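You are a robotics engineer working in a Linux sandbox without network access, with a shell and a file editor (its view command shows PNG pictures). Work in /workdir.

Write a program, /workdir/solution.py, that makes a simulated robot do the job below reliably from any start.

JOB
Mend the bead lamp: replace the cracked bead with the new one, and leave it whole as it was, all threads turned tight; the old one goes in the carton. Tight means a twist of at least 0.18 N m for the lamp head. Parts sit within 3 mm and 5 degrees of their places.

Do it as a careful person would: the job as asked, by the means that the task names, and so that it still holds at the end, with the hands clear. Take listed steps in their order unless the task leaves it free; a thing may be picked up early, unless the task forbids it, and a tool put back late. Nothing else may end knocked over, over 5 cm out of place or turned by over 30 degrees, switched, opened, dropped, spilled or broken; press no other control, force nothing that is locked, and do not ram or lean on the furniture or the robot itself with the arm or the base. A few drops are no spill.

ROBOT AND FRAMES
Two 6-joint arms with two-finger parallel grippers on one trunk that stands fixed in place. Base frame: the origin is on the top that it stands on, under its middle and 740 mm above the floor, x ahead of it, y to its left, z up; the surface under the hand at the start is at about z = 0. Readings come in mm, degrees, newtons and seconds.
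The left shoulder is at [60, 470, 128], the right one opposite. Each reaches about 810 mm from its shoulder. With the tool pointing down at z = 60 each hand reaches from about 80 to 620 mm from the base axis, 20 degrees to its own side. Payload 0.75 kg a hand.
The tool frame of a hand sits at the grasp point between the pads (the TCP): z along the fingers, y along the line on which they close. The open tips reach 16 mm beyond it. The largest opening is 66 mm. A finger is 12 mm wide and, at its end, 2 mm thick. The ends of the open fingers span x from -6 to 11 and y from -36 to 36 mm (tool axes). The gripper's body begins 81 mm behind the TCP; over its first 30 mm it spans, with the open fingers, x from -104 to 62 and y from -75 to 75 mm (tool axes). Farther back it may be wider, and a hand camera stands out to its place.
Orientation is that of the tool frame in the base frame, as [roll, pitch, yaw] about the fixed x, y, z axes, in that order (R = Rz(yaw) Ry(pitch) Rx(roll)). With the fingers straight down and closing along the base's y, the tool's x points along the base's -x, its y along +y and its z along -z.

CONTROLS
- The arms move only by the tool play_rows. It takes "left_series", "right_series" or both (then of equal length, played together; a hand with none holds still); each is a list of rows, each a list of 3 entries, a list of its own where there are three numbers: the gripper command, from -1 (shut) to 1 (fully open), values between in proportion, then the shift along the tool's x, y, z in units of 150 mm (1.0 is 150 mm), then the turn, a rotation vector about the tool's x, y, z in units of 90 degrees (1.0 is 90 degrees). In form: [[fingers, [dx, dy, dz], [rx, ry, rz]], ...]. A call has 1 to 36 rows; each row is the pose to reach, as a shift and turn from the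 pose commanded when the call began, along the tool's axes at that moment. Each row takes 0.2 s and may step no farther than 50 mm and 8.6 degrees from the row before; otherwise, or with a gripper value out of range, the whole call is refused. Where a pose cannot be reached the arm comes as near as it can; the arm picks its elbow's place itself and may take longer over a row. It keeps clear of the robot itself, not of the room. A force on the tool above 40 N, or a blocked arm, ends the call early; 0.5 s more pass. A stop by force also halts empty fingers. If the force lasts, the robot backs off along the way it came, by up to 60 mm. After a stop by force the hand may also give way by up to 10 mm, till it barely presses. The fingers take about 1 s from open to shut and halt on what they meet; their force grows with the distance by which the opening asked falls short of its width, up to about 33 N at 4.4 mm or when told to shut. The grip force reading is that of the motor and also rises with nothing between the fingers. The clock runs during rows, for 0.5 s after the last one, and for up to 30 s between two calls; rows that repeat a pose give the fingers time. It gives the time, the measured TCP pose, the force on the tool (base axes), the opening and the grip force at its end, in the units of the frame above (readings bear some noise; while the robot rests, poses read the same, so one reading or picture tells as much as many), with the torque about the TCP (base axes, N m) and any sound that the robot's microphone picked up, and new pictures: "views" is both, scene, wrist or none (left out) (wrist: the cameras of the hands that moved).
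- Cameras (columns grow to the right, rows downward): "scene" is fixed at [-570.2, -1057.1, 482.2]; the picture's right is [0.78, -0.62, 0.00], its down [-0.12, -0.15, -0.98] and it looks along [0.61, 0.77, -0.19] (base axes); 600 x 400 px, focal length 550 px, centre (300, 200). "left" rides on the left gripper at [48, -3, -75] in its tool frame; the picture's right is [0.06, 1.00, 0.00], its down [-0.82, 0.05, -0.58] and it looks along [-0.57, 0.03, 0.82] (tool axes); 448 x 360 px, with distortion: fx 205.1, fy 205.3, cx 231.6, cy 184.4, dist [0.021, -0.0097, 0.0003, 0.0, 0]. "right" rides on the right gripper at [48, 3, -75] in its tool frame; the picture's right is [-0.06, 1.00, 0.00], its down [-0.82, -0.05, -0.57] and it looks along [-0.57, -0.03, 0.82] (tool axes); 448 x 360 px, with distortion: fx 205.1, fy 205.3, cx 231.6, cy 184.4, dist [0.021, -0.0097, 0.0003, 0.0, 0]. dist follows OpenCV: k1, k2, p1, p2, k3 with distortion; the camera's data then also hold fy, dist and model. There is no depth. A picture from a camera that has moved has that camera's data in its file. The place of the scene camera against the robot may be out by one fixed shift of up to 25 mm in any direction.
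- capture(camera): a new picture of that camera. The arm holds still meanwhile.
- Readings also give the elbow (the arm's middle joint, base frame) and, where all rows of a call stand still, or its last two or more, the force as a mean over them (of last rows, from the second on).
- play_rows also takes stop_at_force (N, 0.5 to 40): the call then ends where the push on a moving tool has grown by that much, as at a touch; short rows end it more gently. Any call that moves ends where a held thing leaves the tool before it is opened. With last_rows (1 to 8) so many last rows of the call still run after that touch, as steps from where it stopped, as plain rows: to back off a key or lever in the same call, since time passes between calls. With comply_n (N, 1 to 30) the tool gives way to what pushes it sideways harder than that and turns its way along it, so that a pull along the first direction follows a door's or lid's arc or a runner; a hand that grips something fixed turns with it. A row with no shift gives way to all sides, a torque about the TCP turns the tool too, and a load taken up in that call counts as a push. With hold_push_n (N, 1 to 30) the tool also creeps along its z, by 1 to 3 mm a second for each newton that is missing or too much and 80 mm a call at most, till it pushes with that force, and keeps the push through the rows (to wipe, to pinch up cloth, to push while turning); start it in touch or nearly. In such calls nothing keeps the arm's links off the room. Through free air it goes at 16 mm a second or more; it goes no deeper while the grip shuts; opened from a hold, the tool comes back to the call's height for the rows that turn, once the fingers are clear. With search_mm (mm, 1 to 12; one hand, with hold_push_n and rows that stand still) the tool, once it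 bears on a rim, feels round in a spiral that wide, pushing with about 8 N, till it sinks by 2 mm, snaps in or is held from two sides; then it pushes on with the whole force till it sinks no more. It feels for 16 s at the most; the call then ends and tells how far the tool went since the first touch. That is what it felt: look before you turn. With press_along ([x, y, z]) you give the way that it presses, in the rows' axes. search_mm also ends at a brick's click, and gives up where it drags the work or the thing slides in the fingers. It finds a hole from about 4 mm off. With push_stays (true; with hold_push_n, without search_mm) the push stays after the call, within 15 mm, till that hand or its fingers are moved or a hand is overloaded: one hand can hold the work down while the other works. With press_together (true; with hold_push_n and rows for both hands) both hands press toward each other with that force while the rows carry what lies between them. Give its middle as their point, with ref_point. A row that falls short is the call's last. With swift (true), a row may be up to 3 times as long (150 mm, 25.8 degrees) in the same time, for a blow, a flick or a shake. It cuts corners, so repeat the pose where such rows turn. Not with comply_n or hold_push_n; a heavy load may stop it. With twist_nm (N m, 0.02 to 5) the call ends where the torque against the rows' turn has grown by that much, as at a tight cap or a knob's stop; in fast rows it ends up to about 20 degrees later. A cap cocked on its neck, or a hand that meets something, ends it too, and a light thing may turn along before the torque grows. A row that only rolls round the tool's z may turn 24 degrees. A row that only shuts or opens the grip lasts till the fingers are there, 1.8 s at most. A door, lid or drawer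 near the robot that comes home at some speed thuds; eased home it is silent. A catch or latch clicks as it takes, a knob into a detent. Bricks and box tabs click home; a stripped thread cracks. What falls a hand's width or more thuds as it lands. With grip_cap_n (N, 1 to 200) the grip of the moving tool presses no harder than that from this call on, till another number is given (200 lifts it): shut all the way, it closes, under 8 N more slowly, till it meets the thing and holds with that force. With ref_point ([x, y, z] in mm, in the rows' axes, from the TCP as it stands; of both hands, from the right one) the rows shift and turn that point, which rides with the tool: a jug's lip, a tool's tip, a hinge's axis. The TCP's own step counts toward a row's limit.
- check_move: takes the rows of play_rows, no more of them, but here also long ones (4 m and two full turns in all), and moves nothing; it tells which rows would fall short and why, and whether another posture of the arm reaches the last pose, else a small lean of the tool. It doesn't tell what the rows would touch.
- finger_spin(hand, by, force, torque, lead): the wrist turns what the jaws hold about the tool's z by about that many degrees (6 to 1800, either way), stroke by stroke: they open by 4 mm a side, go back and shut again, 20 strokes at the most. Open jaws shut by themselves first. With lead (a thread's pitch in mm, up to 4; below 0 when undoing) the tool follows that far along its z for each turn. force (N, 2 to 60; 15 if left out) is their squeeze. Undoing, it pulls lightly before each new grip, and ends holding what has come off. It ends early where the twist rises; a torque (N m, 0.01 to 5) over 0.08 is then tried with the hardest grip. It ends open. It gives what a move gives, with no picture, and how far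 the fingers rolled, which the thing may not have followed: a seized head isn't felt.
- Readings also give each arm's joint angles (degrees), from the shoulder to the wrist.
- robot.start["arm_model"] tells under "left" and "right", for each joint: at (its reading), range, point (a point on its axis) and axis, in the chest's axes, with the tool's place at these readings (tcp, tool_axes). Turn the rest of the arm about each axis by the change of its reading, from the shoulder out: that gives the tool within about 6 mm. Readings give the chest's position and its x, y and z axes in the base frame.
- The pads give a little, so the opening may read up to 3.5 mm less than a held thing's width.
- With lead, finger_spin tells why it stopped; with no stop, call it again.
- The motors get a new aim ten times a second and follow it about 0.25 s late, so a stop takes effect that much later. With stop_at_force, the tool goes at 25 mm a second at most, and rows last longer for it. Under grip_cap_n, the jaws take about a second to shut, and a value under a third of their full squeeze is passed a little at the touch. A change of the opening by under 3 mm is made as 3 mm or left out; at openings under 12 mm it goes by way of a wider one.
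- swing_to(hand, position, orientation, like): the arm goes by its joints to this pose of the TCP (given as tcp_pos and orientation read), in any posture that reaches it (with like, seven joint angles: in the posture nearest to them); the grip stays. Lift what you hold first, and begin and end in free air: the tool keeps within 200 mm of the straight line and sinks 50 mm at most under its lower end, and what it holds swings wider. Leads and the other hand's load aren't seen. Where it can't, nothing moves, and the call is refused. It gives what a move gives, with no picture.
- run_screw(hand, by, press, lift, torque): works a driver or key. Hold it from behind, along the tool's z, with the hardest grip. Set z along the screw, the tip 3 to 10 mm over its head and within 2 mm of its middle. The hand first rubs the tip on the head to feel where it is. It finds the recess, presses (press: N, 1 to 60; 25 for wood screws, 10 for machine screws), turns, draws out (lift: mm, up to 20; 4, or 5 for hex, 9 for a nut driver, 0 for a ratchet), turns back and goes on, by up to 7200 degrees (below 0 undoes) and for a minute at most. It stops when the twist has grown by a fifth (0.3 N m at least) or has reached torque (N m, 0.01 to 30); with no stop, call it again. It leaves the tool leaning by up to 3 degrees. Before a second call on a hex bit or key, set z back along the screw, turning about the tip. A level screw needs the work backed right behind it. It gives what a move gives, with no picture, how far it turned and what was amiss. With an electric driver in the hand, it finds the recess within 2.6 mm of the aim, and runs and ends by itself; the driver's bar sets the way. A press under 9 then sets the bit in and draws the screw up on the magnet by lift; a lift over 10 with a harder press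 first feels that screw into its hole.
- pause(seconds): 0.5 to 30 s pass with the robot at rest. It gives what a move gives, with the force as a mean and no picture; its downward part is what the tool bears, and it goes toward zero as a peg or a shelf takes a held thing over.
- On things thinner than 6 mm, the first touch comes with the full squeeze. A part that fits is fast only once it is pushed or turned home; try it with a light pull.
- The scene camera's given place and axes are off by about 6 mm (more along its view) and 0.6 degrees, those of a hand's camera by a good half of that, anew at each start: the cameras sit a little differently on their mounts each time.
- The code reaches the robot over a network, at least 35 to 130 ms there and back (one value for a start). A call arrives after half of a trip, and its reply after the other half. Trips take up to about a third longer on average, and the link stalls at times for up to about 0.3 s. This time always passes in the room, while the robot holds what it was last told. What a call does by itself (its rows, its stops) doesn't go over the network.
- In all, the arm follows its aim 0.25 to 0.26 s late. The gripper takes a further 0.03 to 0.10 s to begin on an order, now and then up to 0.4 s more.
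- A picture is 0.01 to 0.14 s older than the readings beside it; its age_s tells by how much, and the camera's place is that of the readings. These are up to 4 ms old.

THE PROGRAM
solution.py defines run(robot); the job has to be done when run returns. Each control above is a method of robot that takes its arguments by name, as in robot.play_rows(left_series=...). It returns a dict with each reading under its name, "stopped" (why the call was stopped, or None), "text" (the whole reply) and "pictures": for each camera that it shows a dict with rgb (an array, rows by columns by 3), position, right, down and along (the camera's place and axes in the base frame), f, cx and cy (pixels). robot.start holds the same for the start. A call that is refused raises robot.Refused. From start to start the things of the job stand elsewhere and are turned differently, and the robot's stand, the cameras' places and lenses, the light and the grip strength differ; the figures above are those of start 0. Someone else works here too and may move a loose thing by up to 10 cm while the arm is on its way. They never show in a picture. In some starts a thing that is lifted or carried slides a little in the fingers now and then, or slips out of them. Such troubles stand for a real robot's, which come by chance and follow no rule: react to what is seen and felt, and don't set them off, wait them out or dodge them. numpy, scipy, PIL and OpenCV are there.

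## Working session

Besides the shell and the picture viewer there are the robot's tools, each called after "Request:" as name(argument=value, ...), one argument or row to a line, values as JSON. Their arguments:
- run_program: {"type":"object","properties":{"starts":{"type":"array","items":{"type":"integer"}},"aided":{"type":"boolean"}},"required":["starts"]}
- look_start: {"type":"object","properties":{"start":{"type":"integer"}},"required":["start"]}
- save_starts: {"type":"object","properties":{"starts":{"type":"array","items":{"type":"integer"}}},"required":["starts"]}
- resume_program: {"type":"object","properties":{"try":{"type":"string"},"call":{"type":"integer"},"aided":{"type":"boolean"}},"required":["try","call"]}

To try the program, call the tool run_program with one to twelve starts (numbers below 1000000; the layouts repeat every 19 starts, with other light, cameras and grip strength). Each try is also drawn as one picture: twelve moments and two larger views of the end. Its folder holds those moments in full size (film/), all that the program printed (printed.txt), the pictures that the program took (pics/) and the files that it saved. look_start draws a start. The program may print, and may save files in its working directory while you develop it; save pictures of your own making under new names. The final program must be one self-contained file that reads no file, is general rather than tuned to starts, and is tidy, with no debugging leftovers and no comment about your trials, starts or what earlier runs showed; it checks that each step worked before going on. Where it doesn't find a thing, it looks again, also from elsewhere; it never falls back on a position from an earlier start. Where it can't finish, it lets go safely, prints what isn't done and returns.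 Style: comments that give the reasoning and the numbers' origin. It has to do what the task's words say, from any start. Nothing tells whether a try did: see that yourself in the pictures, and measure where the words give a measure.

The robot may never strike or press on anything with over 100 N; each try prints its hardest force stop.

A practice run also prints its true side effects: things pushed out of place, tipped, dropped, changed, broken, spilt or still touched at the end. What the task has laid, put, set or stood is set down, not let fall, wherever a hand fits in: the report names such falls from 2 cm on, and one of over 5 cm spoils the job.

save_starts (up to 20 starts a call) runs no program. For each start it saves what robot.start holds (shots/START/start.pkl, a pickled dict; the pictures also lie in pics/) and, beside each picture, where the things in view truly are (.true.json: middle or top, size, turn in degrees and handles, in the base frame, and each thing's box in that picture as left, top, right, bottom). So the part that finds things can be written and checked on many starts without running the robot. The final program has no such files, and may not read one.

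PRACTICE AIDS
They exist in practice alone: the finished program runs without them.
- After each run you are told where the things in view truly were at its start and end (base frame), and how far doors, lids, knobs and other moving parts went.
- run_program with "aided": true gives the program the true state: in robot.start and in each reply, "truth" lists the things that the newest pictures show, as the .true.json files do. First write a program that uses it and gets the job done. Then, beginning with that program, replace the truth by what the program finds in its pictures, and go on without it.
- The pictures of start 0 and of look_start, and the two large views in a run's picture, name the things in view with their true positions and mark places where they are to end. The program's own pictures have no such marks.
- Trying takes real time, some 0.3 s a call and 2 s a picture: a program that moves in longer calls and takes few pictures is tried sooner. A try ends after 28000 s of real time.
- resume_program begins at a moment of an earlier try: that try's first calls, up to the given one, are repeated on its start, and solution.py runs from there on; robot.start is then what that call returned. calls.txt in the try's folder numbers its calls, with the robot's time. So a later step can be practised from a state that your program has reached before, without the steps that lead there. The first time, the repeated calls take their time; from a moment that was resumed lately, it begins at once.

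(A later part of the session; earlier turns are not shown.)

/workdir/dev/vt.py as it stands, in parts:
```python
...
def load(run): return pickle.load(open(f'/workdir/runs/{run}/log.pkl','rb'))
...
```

View /workdir/viz/m.png

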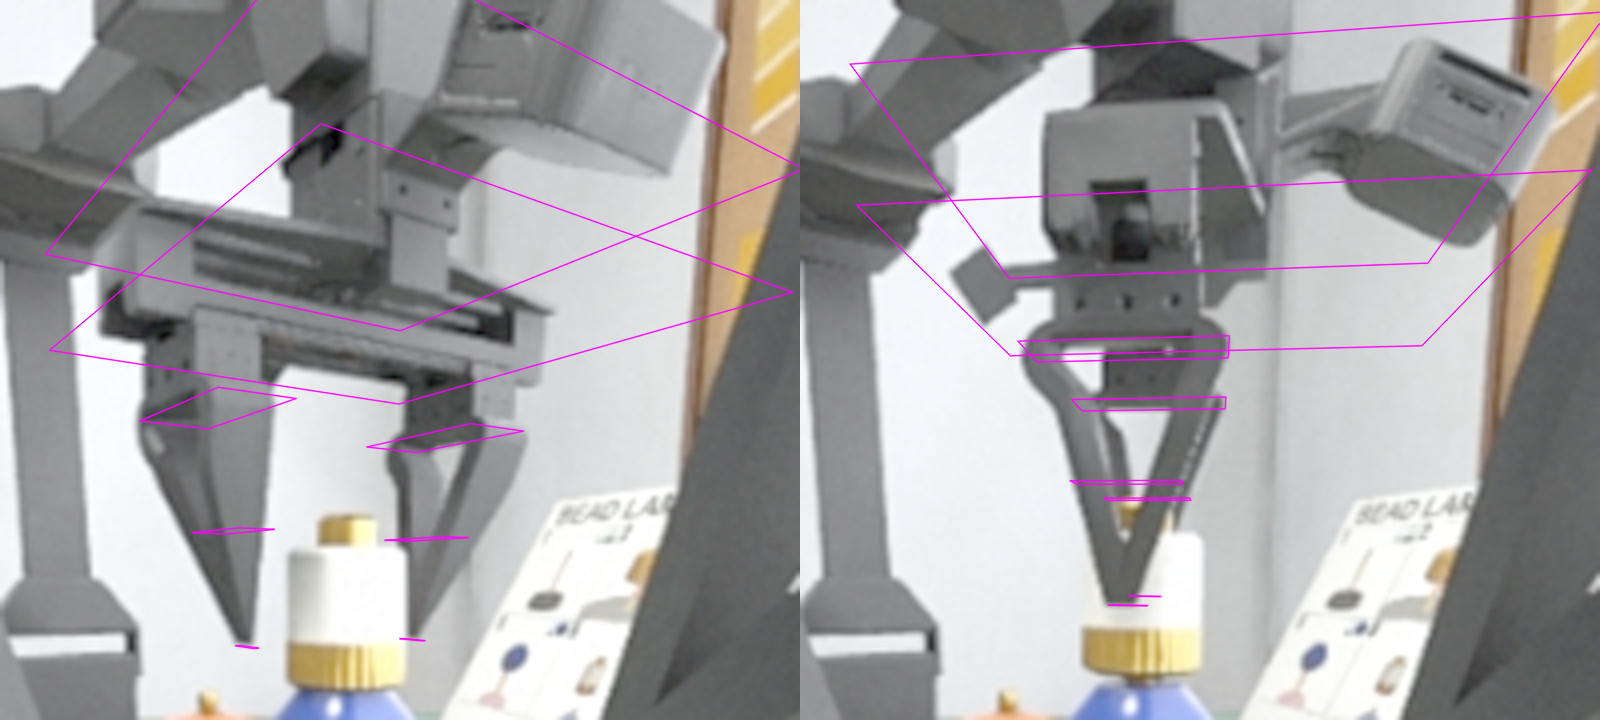

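```bash
cd /workdir; ls; ls dev runs viz | head -120; cat dev/base0.py
```

```text
dev
pics
runs
shots
solution.py
start0
viz
dev:
base0.py
e1.py
e2.py
e3.py
e4.py
e5.py
fit0.py
kin0.py
mont.py
vt.py

runs:
002_start0
003_start0
004_start0
005_start0
006_start0

viz:
m.png
m2.png
scenes0.png
scenes12.png
scenes18.png
scenes6.png
z.png
import numpy as np, pickle, time, os
from scipy.spatial.transform import Rotation as Rot
LOG=[]
def rpy(o): return Rot.from_euler('xyz',o,degrees=True).as_matrix()
def down(yaw,tilt=0.0):
    # fingers down, camera behind (toward -heading); tilt leans fingers toward heading
    return Rot.from_euler('z',yaw,degrees=True).as_matrix()@Rot.from_euler('y',-tilt,degrees=True).as_matrix()@np.diag([-1.,1,-1])
class Bot:
    def __init__(s,robot):
        s.r=robot; s.last=robot.start; s.grip={'left':1.0,'right':1.0}; s.n=0
        LOG.append(('start',{},dict(robot.start)))
    def call(s,name,tag='',**k):
        t=time.time()
        r=getattr(s.r,name)(**k); s.n+=1
        LOG.append((name+':'+tag,k,dict(r)))
        if 'left_tcp_pos' in r: s.last=r
        return r
    def pose(s,h): return np.array(s.last[h+'_tcp_pos'],float), rpy(s.last[h+'_orientation'])
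    def rel(s,h,dp,dR=None,grip=None,step=25,astep=6,hold=1,tag='',**k):
        p,R=s.pose(h)
        d=R.T@np.array(dp,float)
        rv=np.zeros(3) if dR is None else R.T@Rot.from_matrix(dR).as_rotvec(degrees=True)
        n=int(max(1,np.ceil(np.linalg.norm(d)/step),np.ceil(np.linalg.norm(rv)/astep)))
        n=min(n,36-hold)
        if grip is not None: s.grip[h]=grip
        rows=[[s.grip[h],list(d*min(i,n)/n/150),list(rv*min(i,n)/n/90)] for i in range(1,n+1+hold)]
        return s.call('play_rows',tag,**{h+'_series':rows},**k)
    def goto(s,h,p,R=None,it=1,**k):
        for i in range(it):
            p0,R0=s.pose(h)
            r=s.rel(h,np.array(p,float)-p0,None if R is None else R@R0.T,**k)
            p0,R0=s.pose(h)
            print(' goto',h,np.round(p,1),'err',np.round(p0-p,1),'rot',None if R is None else np.round(Rot.from_matrix(R0@R.T).as_rotvec(degrees=True),2),'F',r[h+'_wrist_force'],r['stopped'])
        return r
    def pic(s,c,tag=''):
        return s.call('capture',tag,camera=c)
def save():
    pickle.dump(LOG,open('log.pkl','wb'))
def thing(r,name):
    T=r['truth']; T=T['things'] if isinstance(T,dict) else T
    for t in T:
        if t['name']==name: return t
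def show(r,*names):
    for n in names:
        t=thing(r,n)
        print('   T',n,None if t is None else (t['centre'],'yaw',t['yaw'],'tilt',t['tilt']))
def brief(r,h='left'):
    print('   R',r['clock'],r[h+'_tcp_pos'],r[h+'_orientation'],'F',r[h+'_wrist_force'],'M',r[h+'_wrist_torque'],'w',r[h+'_width'],'g',r[h+'_grasp_force'],r['stopped'],[l for l in r['text'].split('\n') if not l.startswith(('left_','right_','clock','chest','left joints','right joints'))])
def grip(b,h,g,n=2,**k):
    b.grip[h]=g
    r=b.call('play_rows','grip',**{h+'_series':[[g,[0,0,0],[0,0,0]]]*n},**k); brief(r,h); return r
def rv(v): return Rot.from_rotvec(v).as_matrix()
def fk(am,q):
    R=np.eye(3); t=np.zeros(3); A=[];P=[]
    for k,i in enumerate((0,1,3,4,5,6)):
        a=np.array(am['axis'][i]); a=a/np.linalg.norm(a); p=np.array(am['point'][i])+[0,0,128]
        A.append(R@a); P.append(R@p+t)
        Q=rv(a*np.radians(q[k]-am['at'][i])); t=t+R@(p-Q@p); R=R@Q
    return np.array(A),np.array(P),R@np.array(am['tool_axes']).T,R@(np.array(am['tcp'])+[0,0,128])+t
def ik(am,p,R,q):
    q=np.array(q,float)
    for it in range(60):
        A,P,R0,p0=fk(am,q)
        e=np.r_[p-p0,200*Rot.from_matrix(R@R0.T).as_rotvec()]
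        if np.abs(e).max()<0.01: break
        J=np.c_[np.cross(A,p0-P),200*A].T
        d=np.degrees(np.linalg.solve(J.T@J+25*np.eye(6),J.T@e)); q+=d*min(1,15/np.abs(d).max())
    return q
AM=pickle.load(open('/workdir/shots/0/start.pkl','rb'))['arm_model']['left']
DQ=np.array([-0.49,-0.35,0.43,1.84,-0.34,-2.23]); OFF=np.zeros(3)
def qs(b): return np.delete(b.last['left_joint angles'],2)
def tgoto(b,p,R,**k):
    q=ik(AM,np.array(p,float)-R@OFF,R,qs(b))-DQ
    _,_,R1,p1=fk(AM,q)
    return b.goto('left',p1,R1,**k)
def tpose(b):
    _,_,R,p=fk(AM,qs(b)+DQ); return p+R@OFF,R
def roll(b,deg,step=24,dz=0,tag='roll',**k):
    n=int(np.ceil(abs(deg)/step))
    rows=[[b.grip['left'],[0,0,dz*i/n/150],[0,0,deg*i/n/90]] for i in range(1,n+1)]
    return b.call('play_rows',tag,left_series=rows,**k)
```

```bash
cd /workdir; cat dev/vt.py dev/fit0.py dev/kin0.py dev/mont.py; cat dev/e5.py
```

```text
import numpy as np, cv2, pickle
from scipy.spatial.transform import Rotation as Rot
def camR(p): return np.array([p['right'],p['down'],p['along']],float).T
def proj(p,X,R=None,t=None):
    R=camR(p) if R is None else R; t=np.array(p['position']) if t is None else t
    c=(np.atleast_2d(X)-t)@R; x=c[:,:2]/c[:,2:]
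    if 'dist' in p:
        k1,k2,p1,p2,k3=p['dist']; r2=(x**2).sum(1,keepdims=True)
        a,b=x[:,:1],x[:,1:]
        x=x*(1+k1*r2+k2*r2**2+k3*r2**3)+np.hstack([2*p1*a*b+p2*(r2+2*a*a),p1*(r2+2*b*b)+2*p2*a*b])
    return x*[p['f'],p.get('fy',p['f'])]+[p['cx'],p['cy']]
def circ(c,r,z,n=90):
    a=np.linspace(0,2*np.pi,n); return np.c_[c[0]+r*np.cos(a),c[1]+r*np.sin(a),np.full(n,z)]
def load(run): return pickle.load(open(f'/workdir/runs/{run}/log.pkl','rb'))
def up(p,s=2): return cv2.resize(p['rgb'][:,:,::-1],None,fx=s,fy=s,interpolation=cv2.INTER_CUBIC)
def draw(im,uv,s=2,col=(255,0,255)):
    cv2.polylines(im,[np.round(((uv+0.5)*s-0.5)*8).astype(np.int32)],False,col,1,cv2.LINE_AA,3)
def grid(ims,cols):
    h=max(i.shape[0] for i in ims); w=max(i.shape[1] for i in ims); rows=(len(ims)+cols-1)//cols
    W=np.zeros((h*rows,w*cols,3),np.uint8)
    for k,i in enumerate(ims): W[(k//cols)*h:(k//cols)*h+i.shape[0],(k%cols)*w:(k%cols)*w+i.shape[1]]=i
    return W
import numpy as np, cv2
from scipy.spatial.transform import Rotation as Rot
from vt import *
def rv(v): return Rot.from_rotvec(v).as_matrix()
def rpy(o): return Rot.from_euler('xyz',o,degrees=True).as_matrix()
def sphere(r,h,n=15):
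    a=np.linspace(-np.arcsin(h/r),np.arcsin(h/r),n); return np.c_[r*np.cos(a),r*np.sin(a)]
PROF=dict(
 foot=np.array([(70,0),(70,27),(67,30.)]),
 drum=np.array([(23,-15),(26,-12),(26,12),(23,15.)]),
 bead=sphere(26,23),
 disc=np.array([(24,-9),(27,-5.5),(27,5.5),(24,9.)]),
 spindle=np.array([(13,-17),(19,-11),(24,-4),(24,4),(19,11),(13,17.)]),
 head=np.array([(20,0),(20,45),(18,47.)]),
 stub=np.array([(9.5,47),(9.5,55.5),(8,57)]),
)
ANG=np.linspace(0,2*np.pi,96,endpoint=False)
def rings(prof,c,R=np.eye(3)):
    X=np.stack([prof[:,:1]*np.cos(ANG),prof[:,:1]*np.sin(ANG),prof[:,1:]+0*ANG],-1).reshape(-1,3)
    return X@R.T+c
def box(c,sx,sy,z0,z1,yaw):
    X=np.array([(i*sx/2,j*sy/2,z) for i in(-1,1) for j in (-1,1) for z in (z0,z1)],float)
    return X@rv([0,0,np.radians(yaw)]).T+[c[0],c[1],0]
def contour(p,R,t,X,step=3.0):
    c=(X-t)@R
    if c[:,2].min()<15: return None
    x=(c[:,:2]/c[:,2:]*p['f']).astype(np.float32)
    h=cv2.convexHull(x,returnPoints=False,clockwise=False)[:,0]
    h=np.r_[h,h[0]]; xs=x[h].astype(float); d=np.linalg.norm(np.diff(xs,axis=0),axis=1); s=np.r_[0,np.cumsum(d)]
    n=int(np.clip(s[-1]/step,12,200)); q=(np.arange(n)+.5)*s[-1]/n
    k=np.clip(np.searchsorted(s,q)-1,0,len(d)-1); w=(q-s[k])/np.maximum(d[k],1e-9)
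    za,zb=c[h[k],2],c[h[k+1],2]; w3=w*za/(w*za+(1-w)*zb)
    P=X[h[k]]*(1-w3[:,None])+X[h[k+1]]*w3[:,None]
    tg=(xs[k+1]-xs[k])/np.maximum(d[k],1e-9)[:,None]; N=np.c_[tg[:,1],-tg[:,0]]
    if ((xs[k]-xs.mean(0))*N).sum()<0: N=-N
    return P,N,proj(p,X[h],R,t),c[:,2].mean(),(h[k],h[k+1],w3)
def fingermask(p,left=True):
    m=np.zeros((360,448),np.uint8)
    cv2.fillPoly(m,[np.array([(0,150),(165,122),(172,155),(75,360),(0,360)]),np.array([(448,170),(297,132),(290,160),(365,360),(448,360)])],1)
    return m
def edges(p,R,t,objs,K,mask=None):
    img=cv2.GaussianBlur(p['rgb'].astype(np.float32),(0,0),0.7)
    C=[contour(p,R,t,X) for X in objs]; out=[]
    for i,c in enumerate(C):
        if c is None: continue
        P,N,hull,z,idx=c; uv=proj(p,P,R,t)
        ok=(uv[:,0]>2)&(uv[:,0]<445)&(uv[:,1]>2)&(uv[:,1]<357)
        if mask is not None: ok&=mask[np.clip(uv[:,1].astype(int),0,359),np.clip(uv[:,0].astype(int),0,447)]==0
        di=np.linalg.norm(objs[i].mean(0)-t)
        for j,o in enumerate(C):
            if j==i or o is None: continue
            H=o[2].astype(np.float32)
            dd=np.array([cv2.pointPolygonTest(H,(float(a),float(b)),True) for a,b in uv])
            if np.linalg.norm(objs[j].mean(0)-t)<di: ok&=dd<-2.5
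            else: ok&=np.abs(dd)>2.5
        if not ok.any(): continue
        P,N,uv=P[ok],N[ok],uv[ok]; idx=[a[ok] for a in idx]
        s=np.arange(-K-1,K+1.01,0.5); T=np.c_[-N[:,1],N[:,0]]
        prof=0
        for o in (-1,0,1):
            q=(uv+o*T)[:,None]+s[None,:,None]*N[:,None]
            prof=prof+cv2.remap(img,q[...,0].astype(np.float32),q[...,1].astype(np.float32),cv2.INTER_LINEAR,borderMode=cv2.BORDER_REPLICATE)/3
        g=np.linalg.norm(prof[:,2:]-prof[:,:-2],axis=2); ss=s[1:-1]
        sc=g*np.exp(-0.5*(ss/K)**2); k=np.clip(sc.argmax(1),1,len(ss)-2); r=np.arange(len(k))
        a,b,cc=g[r,k-1],g[r,k],g[r,k+1]; good=(b>=a)&(b>=cc)&(b>8)
        off=ss[k]+0.5*np.clip(0.5*(a-cc)/np.minimum(a-2*b+cc,-1e-6),-1,1)
        out.append((i,P[good],N[good],(uv+off[:,None]*N)[good],[a[good] for a in idx]))
    return out
def fitcam(p,R,t,objs,Ks=(12,12,8,5,3,2,2),mask=None,sig=(10,np.radians(3))):
    R0,t0=R,t; x=np.zeros(6); W=np.r_[[1/sig[1]]*3,[1/sig[0]]*3]
    for K in Ks:
        E=edges(p,rv(x[:3])@R0,t0+x[3:],objs,K,mask)
        if not E: return None
        P,N,U=[np.vstack([e[k] for e in E]) for k in (1,2,3)]
        if len(P)<20: return None
        f=lambda x:((proj(p,P,rv(x[:3])@R0,t0+x[3:])-U)*N).sum(1)
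        for it in range(6):
            r=f(x); J=np.stack([(f(x+np.eye(6)[k]*1e-4)-r)/1e-4 for k in range(6)],1)
            c=max(K/3,0.5); w=1/(1+(r/c)**2)/c**2/4
            H=J.T@(J*w[:,None])+np.diag(W**2); x=x-np.linalg.solve(H,J.T@(w*r)+W**2*x)
    return rv(x[:3])@R0,t0+x[3:],H,np.median(np.abs(r)),len(r),E
def lamp(c,head=True):
    o=[rings(PROF['foot'],[*c,0]),rings(PROF['drum'],[*c,45]),rings(PROF['bead'],[*c,83]),rings(PROF['disc'],[*c,115]),rings(PROF['spindle'],[*c,141])]
    if head: o+=[rings(PROF['head'],[*c,158]),rings(PROF['stub'],[*c,158])]
    return o
def views(run):
    out=[]; last=None
    for n,k,r in load(run):
        if 'left_tcp_pos' in r: last=r
        if n!='start':
            for c,p in r.get('pictures',{}).items(): out.append((c,p,last,r))
    return out
def overlay(p,R,t,objs,s=2,E=None):
    im=up(p,s)
    for X in objs:
        c=contour(p,R,t,X)
        if c is not None: draw(im,c[2],s)
    return im
from fit0 import *
def fk(am,q):
    "returns axes(6,3), points(6,3), R, p in base frame"
    R=np.eye(3); t=np.zeros(3); A=[];P=[]
    for i in (0,1,3,4,5,6):
        a=np.array(am['axis'][i]); a=a/np.linalg.norm(a); p=np.array(am['point'][i])+[0,0,128]
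        A.append(R@a); P.append(R@p+t)
        Q=rv(a*np.radians(q[i]-am['at'][i])); t=t+R@(p-Q@p); R=R@Q
    return np.array(A),np.array(P),R@np.array(am['tool_axes']).T,R@(np.array(am['tcp'])+[0,0,128])+t
def corr(A,P,dq):
    R=np.eye(3); t=np.zeros(3)
    for a,p,d in zip(A,P,dq):
        Q=rv(a*d); t=t+R@(p-Q@p); R=R@Q
    return R,t
import sys,glob
from PIL import Image, ImageDraw
def mont(files,out,cols=3,scale=1.0):
    ims=[Image.open(f).convert('RGB') for f in files]
    w=int(max(i.width for i in ims)*scale); h=int(max(i.height for i in ims)*scale)
    rows=(len(ims)+cols-1)//cols
    W=Image.new('RGB',(w*cols,h*rows))
    for k,(i,f) in enumerate(zip(ims,files)):
        i=i.resize((int(i.width*scale),int(i.height*scale)),Image.LANCZOS)
        ImageDraw.Draw(i).text((3,3),f.split('/')[-1],fill=(255,255,0))
        W.paste(i,((k%cols)*w,(k//cols)*h))
    W.save(out)
if __name__=='__main__':
    mont(sys.argv[4:],sys.argv[1],int(sys.argv[2]),float(sys.argv[3]))
def run(robot):
    b=Bot(robot); b.grip['left']=-1
    try:
        b.call('pause',seconds=0.5)
        L=np.array([181,176.]); S=np.array([60,470.])
        head=np.degrees(np.arctan2(*(L-S)[::-1])); u=(L-S)/np.linalg.norm(L-S)
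        b.pic('left')
        tgoto(b,[*(L+u*35),250],down(head)); b.pic('left')
        tgoto(b,[*L,230],down(head+160))
        r=tgoto(b,[*L,216],down(head+160),it=2); show(r,'lamp head')
        r=b.call('play_rows',left_series=[[-1,[0,0,0],[0,0,0]]]*3,hold_push_n=5); brief(r); show(r,'lamp head','lamp foot')
        r=b.call('play_rows',left_series=[[-1,[0,0,0],[0,0,0]]]*10,hold_push_n=5); brief(r); show(r,'lamp head','lamp foot')
        b.pic('right')
        for k in range(5):
            r=roll(b,320,step=12 if k<2 else 9,dz=1.3,twist_nm=0.12); brief(r); show(r,'lamp head','lamp foot')
            if r['stopped']: break
            grip(b,'left',0.9,1); roll(b,-320); r=grip(b,'left',-1,1); show(r,'lamp head','lamp foot')
        for k in range(12):
            r=roll(b,2); brief(r); show(r,'lamp head','lamp foot')
            if abs(r['left_wrist_torque'][2])>0.6: break
        grip(b,'left',1,1); r=b.call('pause',seconds=1); brief(r); show(r,'lamp head','lamp foot')
    finally: save()
```

```bash
cd /workdir; ls runs/*/ ; ls runs/005_start0/pics; cat runs/005_start0/printed.txt | head -60; python3 -c "
import pickle
s=pickle.load(open('shots/0/start.pkl','rb'))
print(s['arm_model']['left']); print(s['text'])
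"; cat shots/0/pics/*left.true.json | head -50
```

```text
runs/002_start0/:
calls.txt
film
film.png
log.pkl
pics
printed.txt
solution.py

runs/003_start0/:
calls.txt
film
film.png
log.pkl
pics
printed.txt
solution.py

runs/004_start0/:
calls.txt
film
film.png
log.pkl
pics
printed.txt
solution.py

runs/005_start0/:
calls.txt
film
film.png
log.pkl
pics
printed.txt
solution.py

runs/006_start0/:
calls.txt
film
film.png
log.pkl
pics
printed.txt
solution.py
045_right.json
045_right.png
052_left.json
052_left.png
053_right.json
053_right.png
055_left.json
055_left.png
072_right.json
072_right.png
073_left.json
073_left.png
075_right.json
075_right.png
 goto left [182.5 174.1 240.4] err [ 0.4 -1.1  3.8] rot [-0.68 -0.36  0.04] F [0.7, -0.1, 2.9] None
 goto left [182.5 174.  190.4] err [-0.6 -0.4 -0.1] rot [0.19 0.12 0.15] F [0.2, -0.3, 2.8] None
 goto left [182.5 174.  190.4] err [-0.6 -0.2 -0.8] rot [0.19 0.12 0.15] F [0.5, 0.3, 2.1] None
 goto left [182.5 174.  190.4] err [ 0.1 -0.1 -1.2] rot [ 0.27 -0.06 -0.35] F [0.3, 0.3, 1.0] None
   R 55.4 [185.5, 174.5, 188.5] [177.7, -0.2, 113.8] F [1.3, 0.7, 3.3] M [-0.05, -0.06, -0.05] w 38.9 g 32.6 None []
   T lamp head ([182.0, 175.0, 186.0], 'yaw', -80.0, 'tilt', 0)
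   T blue spindle ([182.0, 175.0, 141.0], 'yaw', -80.0, 'tilt', 0)
   T lamp foot ([182.0, 175.0, 85.0], 'yaw', -80.0, 'tilt', 0)
   R 79.0 [185.1, 176.9, 189.3] [-180.0, 2.3, -127.7] F [-1.0, 0.2, -1.0] M [-0.11, -0.06, -0.03] w 58.9 g 0.1 None ['fingers rolled: -300.0', 'strokes: 3']
   T lamp head ([181.0, 176.0, 187.0], 'yaw', -140.0, 'tilt', 0)
   T blue spindle ([181.0, 176.0, 141.0], 'yaw', -79.0, 'tilt', 0)
   T lamp foot ([181.0, 176.0, 85.0], 'yaw', -79.0, 'tilt', 0)
   R 111.9 [184.3, 176.1, 191.4] [177.7, 1.2, 171.1] F [-0.4, -0.6, -0.6] M [0.09, 0.08, 0.0] w 59.8 g 0.0 None ['fingers rolled: -300.0', 'strokes: 3']
   T lamp head ([181.0, 176.0, 189.0], 'yaw', 159.0, 'tilt', 0)
   T blue spindle ([181.0, 176.0, 141.0], 'yaw', -79.0, 'tilt', 0)
   T lamp foot ([181.0, 176.0, 85.0], 'yaw', -79.0, 'tilt', 0)
   R 146.2 [184.4, 176.2, 191.6] [177.7, -1.5, 109.8] F [0.7, -0.9, 0.4] M [0.09, 0.04, 0.02] w 59.8 g 0.0 None ['fingers rolled: -300.0', 'strokes: 4']
   T lamp head ([181.0, 176.0, 190.0], 'yaw', 97.0, 'tilt', 0)
   T blue spindle ([181.0, 176.0, 141.0], 'yaw', -79.0, 'tilt', 0)
   T lamp foot ([181.0, 176.0, 85.0], 'yaw', -79.0, 'tilt', 0)
   R 171.1 [184.1, 175.3, 192.9] [179.6, 2.7, -131.4] F [-0.5, -1.6, 1.0] M [0.11, 0.08, 0.03] w 58.9 g 0.1 None ['fingers rolled: -300.0', 'strokes: 3']
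   T lamp head ([181.0, 176.0, 191.0], 'yaw', 38.0, 'tilt', 0)
   T blue spindle ([181.0, 176.0, 141.0], 'yaw', -79.0, 'tilt', 0)
   T lamp foot ([181.0, 176.0, 85.0], 'yaw', -79.0, 'tilt', 0)
   R 204.3 [184.9, 175.6, 196.5] [177.5, 1.1, 167.5] F [0.5, -1.0, 0.6] M [0.09, 0.03, 0.05] w 59.8 g 0.0 None ['fingers rolled: -300.0', 'strokes: 3']
   T lamp head ([181.0, 176.0, 191.0], 'yaw', -26.0, 'tilt', 0)
   T blue spindle ([181.0, 176.0, 141.0], 'yaw', -79.0, 'tilt', 0)
   T lamp foot ([181.0, 176.0, 85.0], 'yaw', -79.0, 'tilt', 0)
   R 238.7 [185.0, 174.3, 199.0] [177.7, -1.5, 105.7] F [0.1, -0.9, 1.7] M [0.11, 0.03, 0.02] w 59.8 g 0.1 None ['fingers rolled: -300.0', 'strokes: 4']
   T lamp head ([181.0, 176.0, 191.0], 'yaw', -89.0, 'tilt', 0)
   T blue spindle ([181.0, 176.0, 141.0], 'yaw', -79.0, 'tilt', 0)
   T lamp foot ([181.0, 176.0, 85.0], 'yaw', -79.0, 'tilt', 0)
   R 263.8 [184.6, 175.9, 198.6] [179.7, 2.9, -135.4] F [-0.6, -0.1, -1.0] M [-0.09, -0.06, 0.01] w 59.8 g 0.1 None ['fingers rolled: -300.0', 'strokes: 3']
   T lamp head ([181.0, 176.0, 191.0], 'yaw', -148.0, 'tilt', 0)
   T blue spindle ([181.0, 176.0, 141.0], 'yaw', -79.0, 'tilt', 0)
   T lamp foot ([181.0, 176.0, 85.0], 'yaw', -79.0, 'tilt', 0)
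   R 297.4 [184.0, 175.4, 202.9] [177.0, 1.3, 163.5] F [0.4, -0.5, 2.0] M [0.1, 0.04, 0.03] w 58.8 g 0.1 None ['fingers rolled: -300.0', 'strokes: 3']
   T lamp head ([181.0, 176.0, 191.0], 'yaw', 150.0, 'tilt', 0)
   T blue spindle ([181.0, 176.0, 141.0], 'yaw', -79.0, 'tilt', 0)
   T lamp foot ([181.0, 176.0, 85.0], 'yaw', -79.0, 'tilt', 0)
   R 299.2 [183.8, 175.8, 224.9] [176.5, 1.0, 163.7] F [-1.0, 1.6, -4.1] M [-0.11, -0.02, 0.0] w 38.9 g 32.9 None []
   T lamp head ([181.0, 176.0, 212.0], 'yaw', 150.0, 'tilt', 0)
   T blue spindle ([181.0, 176.0, 141.0], 'yaw', -79.0, 'tilt', 0)
   T lamp foot ([181.0, 176.0, 85.0], 'yaw', -79.0, 'tilt', 0)
 goto left [182.5 174.1 260.4] err [ 0.9 -1.8 -4. ] rot [0.69 0.25 0.22] F [-0.1, -0.5, -2.3] None
0 [68.7 -6.3 91.8 -1.9 95.5  3. ] [ -2.5  -1.3 -12.4] [-0.4 -2.9 12.4] 2
 goto left [185.3 172.  260.4] err [-1.  -0.4 -1.3] rot [ 0.15  0.19 -0.96] F [-0.5, -0.3, -4.2] None
60 [68.4 -6.3 91.4 -1.7 95.4 61.6] [ -0.5  -3.4 -11.4] [-0.1 -3.4 11.4] 2
 goto left [188.5 173.4 260.4] err [ 0.  -0.2  0.5] rot [-0.16 -0.07  0.31] F [0.0, 0.3, -3.0] None
120 [ 67.7  -6.6  91.3  -1.7  95.4 122.2] [  3.3  -2.  -11.6] [-0.4 -3.8 11.6] 2
 goto left [189.2 175.7 260.4] err [ 1.4 -0.7  1.7] rot [-0.3  -0.27  0.11] F [2.2, -3.7, -0.1] None
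160 [ 67.4  -6.8  91.3  -2.   95.4 161.6] [  3.8   0.7 -11.8] [-0.6 -3.7 11.8] 2
 goto left [186.5 172.1 260.4] err [-0.3  1.8  2. ] rot [-0.31  0.    0.52] F [0.9, -3.3, 0.3] None
80 [68.  -6.9 91.3 -1.7 95.5 82.7] [  1.3  -3.5 -12.3] [-0.4 -3.7 12.3] 2
 goto left [182.5 174.1 260.4] err [ 0.2 -0.3  0.8] rot [ 0.05 -0.04  0.12] F [1.5, -2.8, 0.6] None
0 [68.7 -6.9 91.6 -1.9 95.6  2.9] [ -3.1  -1.3 -11.8] [-0.  -3.4 11.8] 2
 goto left [183.  177.6 260.4] err [-0.8 -1.8 -2.5] rot [ 0.26  0.15 -0.28] F [0.8, -5.6, 0.9] None
-60 [ 68.6  -7.2  92.5  -1.9  95.3 -57.6] [ -2.2   1.7 -11.7] [-0.1 -2.7 11.7] 2
 goto left [186.2 179.  260.4] err [-0.7 -0.1 -1.1] rot [ 0.12  0.08 -0.06] F [1.3, -4.1, -0.6] None
-120 [  67.8   -7.6   92.7   -1.9   95.3 -118.1] [  0.5   3.8 -11.9] [ 0.  -3.8 11.9] 2
{'at': [17.32, -7.47, 0.0, 80.58, 0.05, 107.41, 17.3], 'range': [[-175.0, 175.0], [-104.0, 70.0], [0.0, 0.0], [2.0, 178.0], [-175.0, 175.0], [-105.0, 126.0], [-175.0, 175.0]], 'point': [[60.0, 470.0, -48.0], [60.0, 470.0, 0.0], [60.0, 470.0, 0.0], [79.1, 464.0, 305.2], [261.8, 407.1, 363.4], [353.1, 378.6, 392.4], [352.2, 378.8, 287.7]], 'axis': [[0.0, 0.0, -1.0], [0.2978, 0.9546, 0.0], [0.0, 0.0, 0.0], [0.2978, 0.9546, 0.0], [-0.9134, 0.2849, -0.2906], [0.298, 0.9546, -0.0008], [0.0087, -0.0019, 1.0]], 'slides': [False, False, False, False, False, False, False], 'tcp': [351.5, 378.9, 192.7], 'tool_axes': [[-1.0, -0.0002, 0.0079], [-0.0002, 1.0, 0.0019], [-0.0079, 0.0019, -1.0]]}
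clock: 0.0
left_tcp_pos: [351.5, 378.7, 320.9]
left_orientation: [179.9, -0.5, 180.0]
left_wrist_force: [0.5, -0.1, -0.2]
left_wrist_torque: [-0.07, 0.01, 0.0]
left_width: 66.0
left_grasp_force: 0.0
left_joint angles: [17.3, -7.5, 0.0, 80.6, 0.0, 107.4, 17.3]
left_elbow: [79.0, 464.0, 433.2]
right_tcp_pos: [300.5, -469.5, 326.3]
right_orientation: [179.9, -0.3, -180.0]
right_wrist_force: [-0.1, 0.0, 0.6]
right_wrist_torque: [0.0, 0.0, 0.02]
right_width: 66.0
right_grasp_force: 0.1
right_joint angles: [0.0, -19.3, 0.0, 90.7, 0.1, 108.9, 0.0]
right_elbow: [16.9, -470.0, 431.1]
chest position: [-0.0, -0.2, 128.0]
chest axes: [[1.0, 0.0, 0.0], [0.0, 1.0, 0.0], [0.0, 0.0, 1.0]]
{"time_s": 0.0, "things": [{"name": "lamp foot", "centre": [182.0, 175.0, 85.0], "size": [140.0, 140.0, 170.0], "yaw": -80.0, "tilt": 0, "foot_top_z": [0.0, 170.0]}, {"name": "yellow drum", "centre": [182.0, 175.0, 45.0], "size": [54.0, 51.0, 30.0], "yaw": -80.0, "tilt": 0, "foot_top_z": [30.0, 60.0]}, {"name": "bead", "centre": [217.0, 417.0, 31.0], "size": [54.0, 51.0, 46.0], "yaw": 26.0, "tilt": 0, "foot_top_z": [8.0, 54.0]}, {"name": "pink disc", "centre": [182.0, 175.0, 115.0], "size": [56.0, 53.0, 18.0], "yaw": -80.0, "tilt": 0, "foot_top_z": [106.0, 124.0]}, {"name": "blue spindle", "centre": [182.0, 175.0, 141.0], "size": [50.0, 48.0, 34.0], "yaw": -80.0, "tilt": 0, "foot_top_z": [124.0, 158.0]}, {"name": "dome shade", "centre": [182.0, 175.0, 208.0], "size": [164.0, 164.0, 72.0], "yaw": -80.0, "tilt": 0, "foot_top_z": [172.0, 244.0]}, {"name": "cracked bead", "centre": [182.0, 175.0, 83.0], "size": [54.0, 51.0, 46.0], "yaw": -80.0, "tilt": 0, "foot_top_z": [60.0, 106.0]}, {"name": "scrap tray", "top": [256.0, -40.0, 4.0], "size": [124.0, 124.0], "yaw": -108.0}, {"name": "leaflet", "centre": [472.0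, 408.0, 133.0], "size": [420.0, 193.0, 265.0], "yaw": -80.0, "tilt": 0, "foot_top_z": [0.0, 265.0], "box": [103, 71, 465, 291]}, {"name": "scarf", "centre": [307.0, -371.0, 25.0], "corners": [[223.0, -371.0, 22.0], [270.0, -489.0, 23.0], [427.0, -328.0, 5.0], [400.0, -245.0, 1.0]], "top_z": 65.0, "own_corners": [[291.0, -389.0, 6.0], [272.0, -489.0, 36.0], [252.0, -434.0, 53.0], [410.0, -254.0, 1.0]], "lies_open": 0.25}, {"name": "small board", "centre": [238.0, 436.0, 4.0], "size": [110.0, 110.0, 8.0], "yaw": -85.0, "tilt": 0, "foot_top_z": [0.0, 8.0], "box": [243, -3, 323, 36]}]}
```

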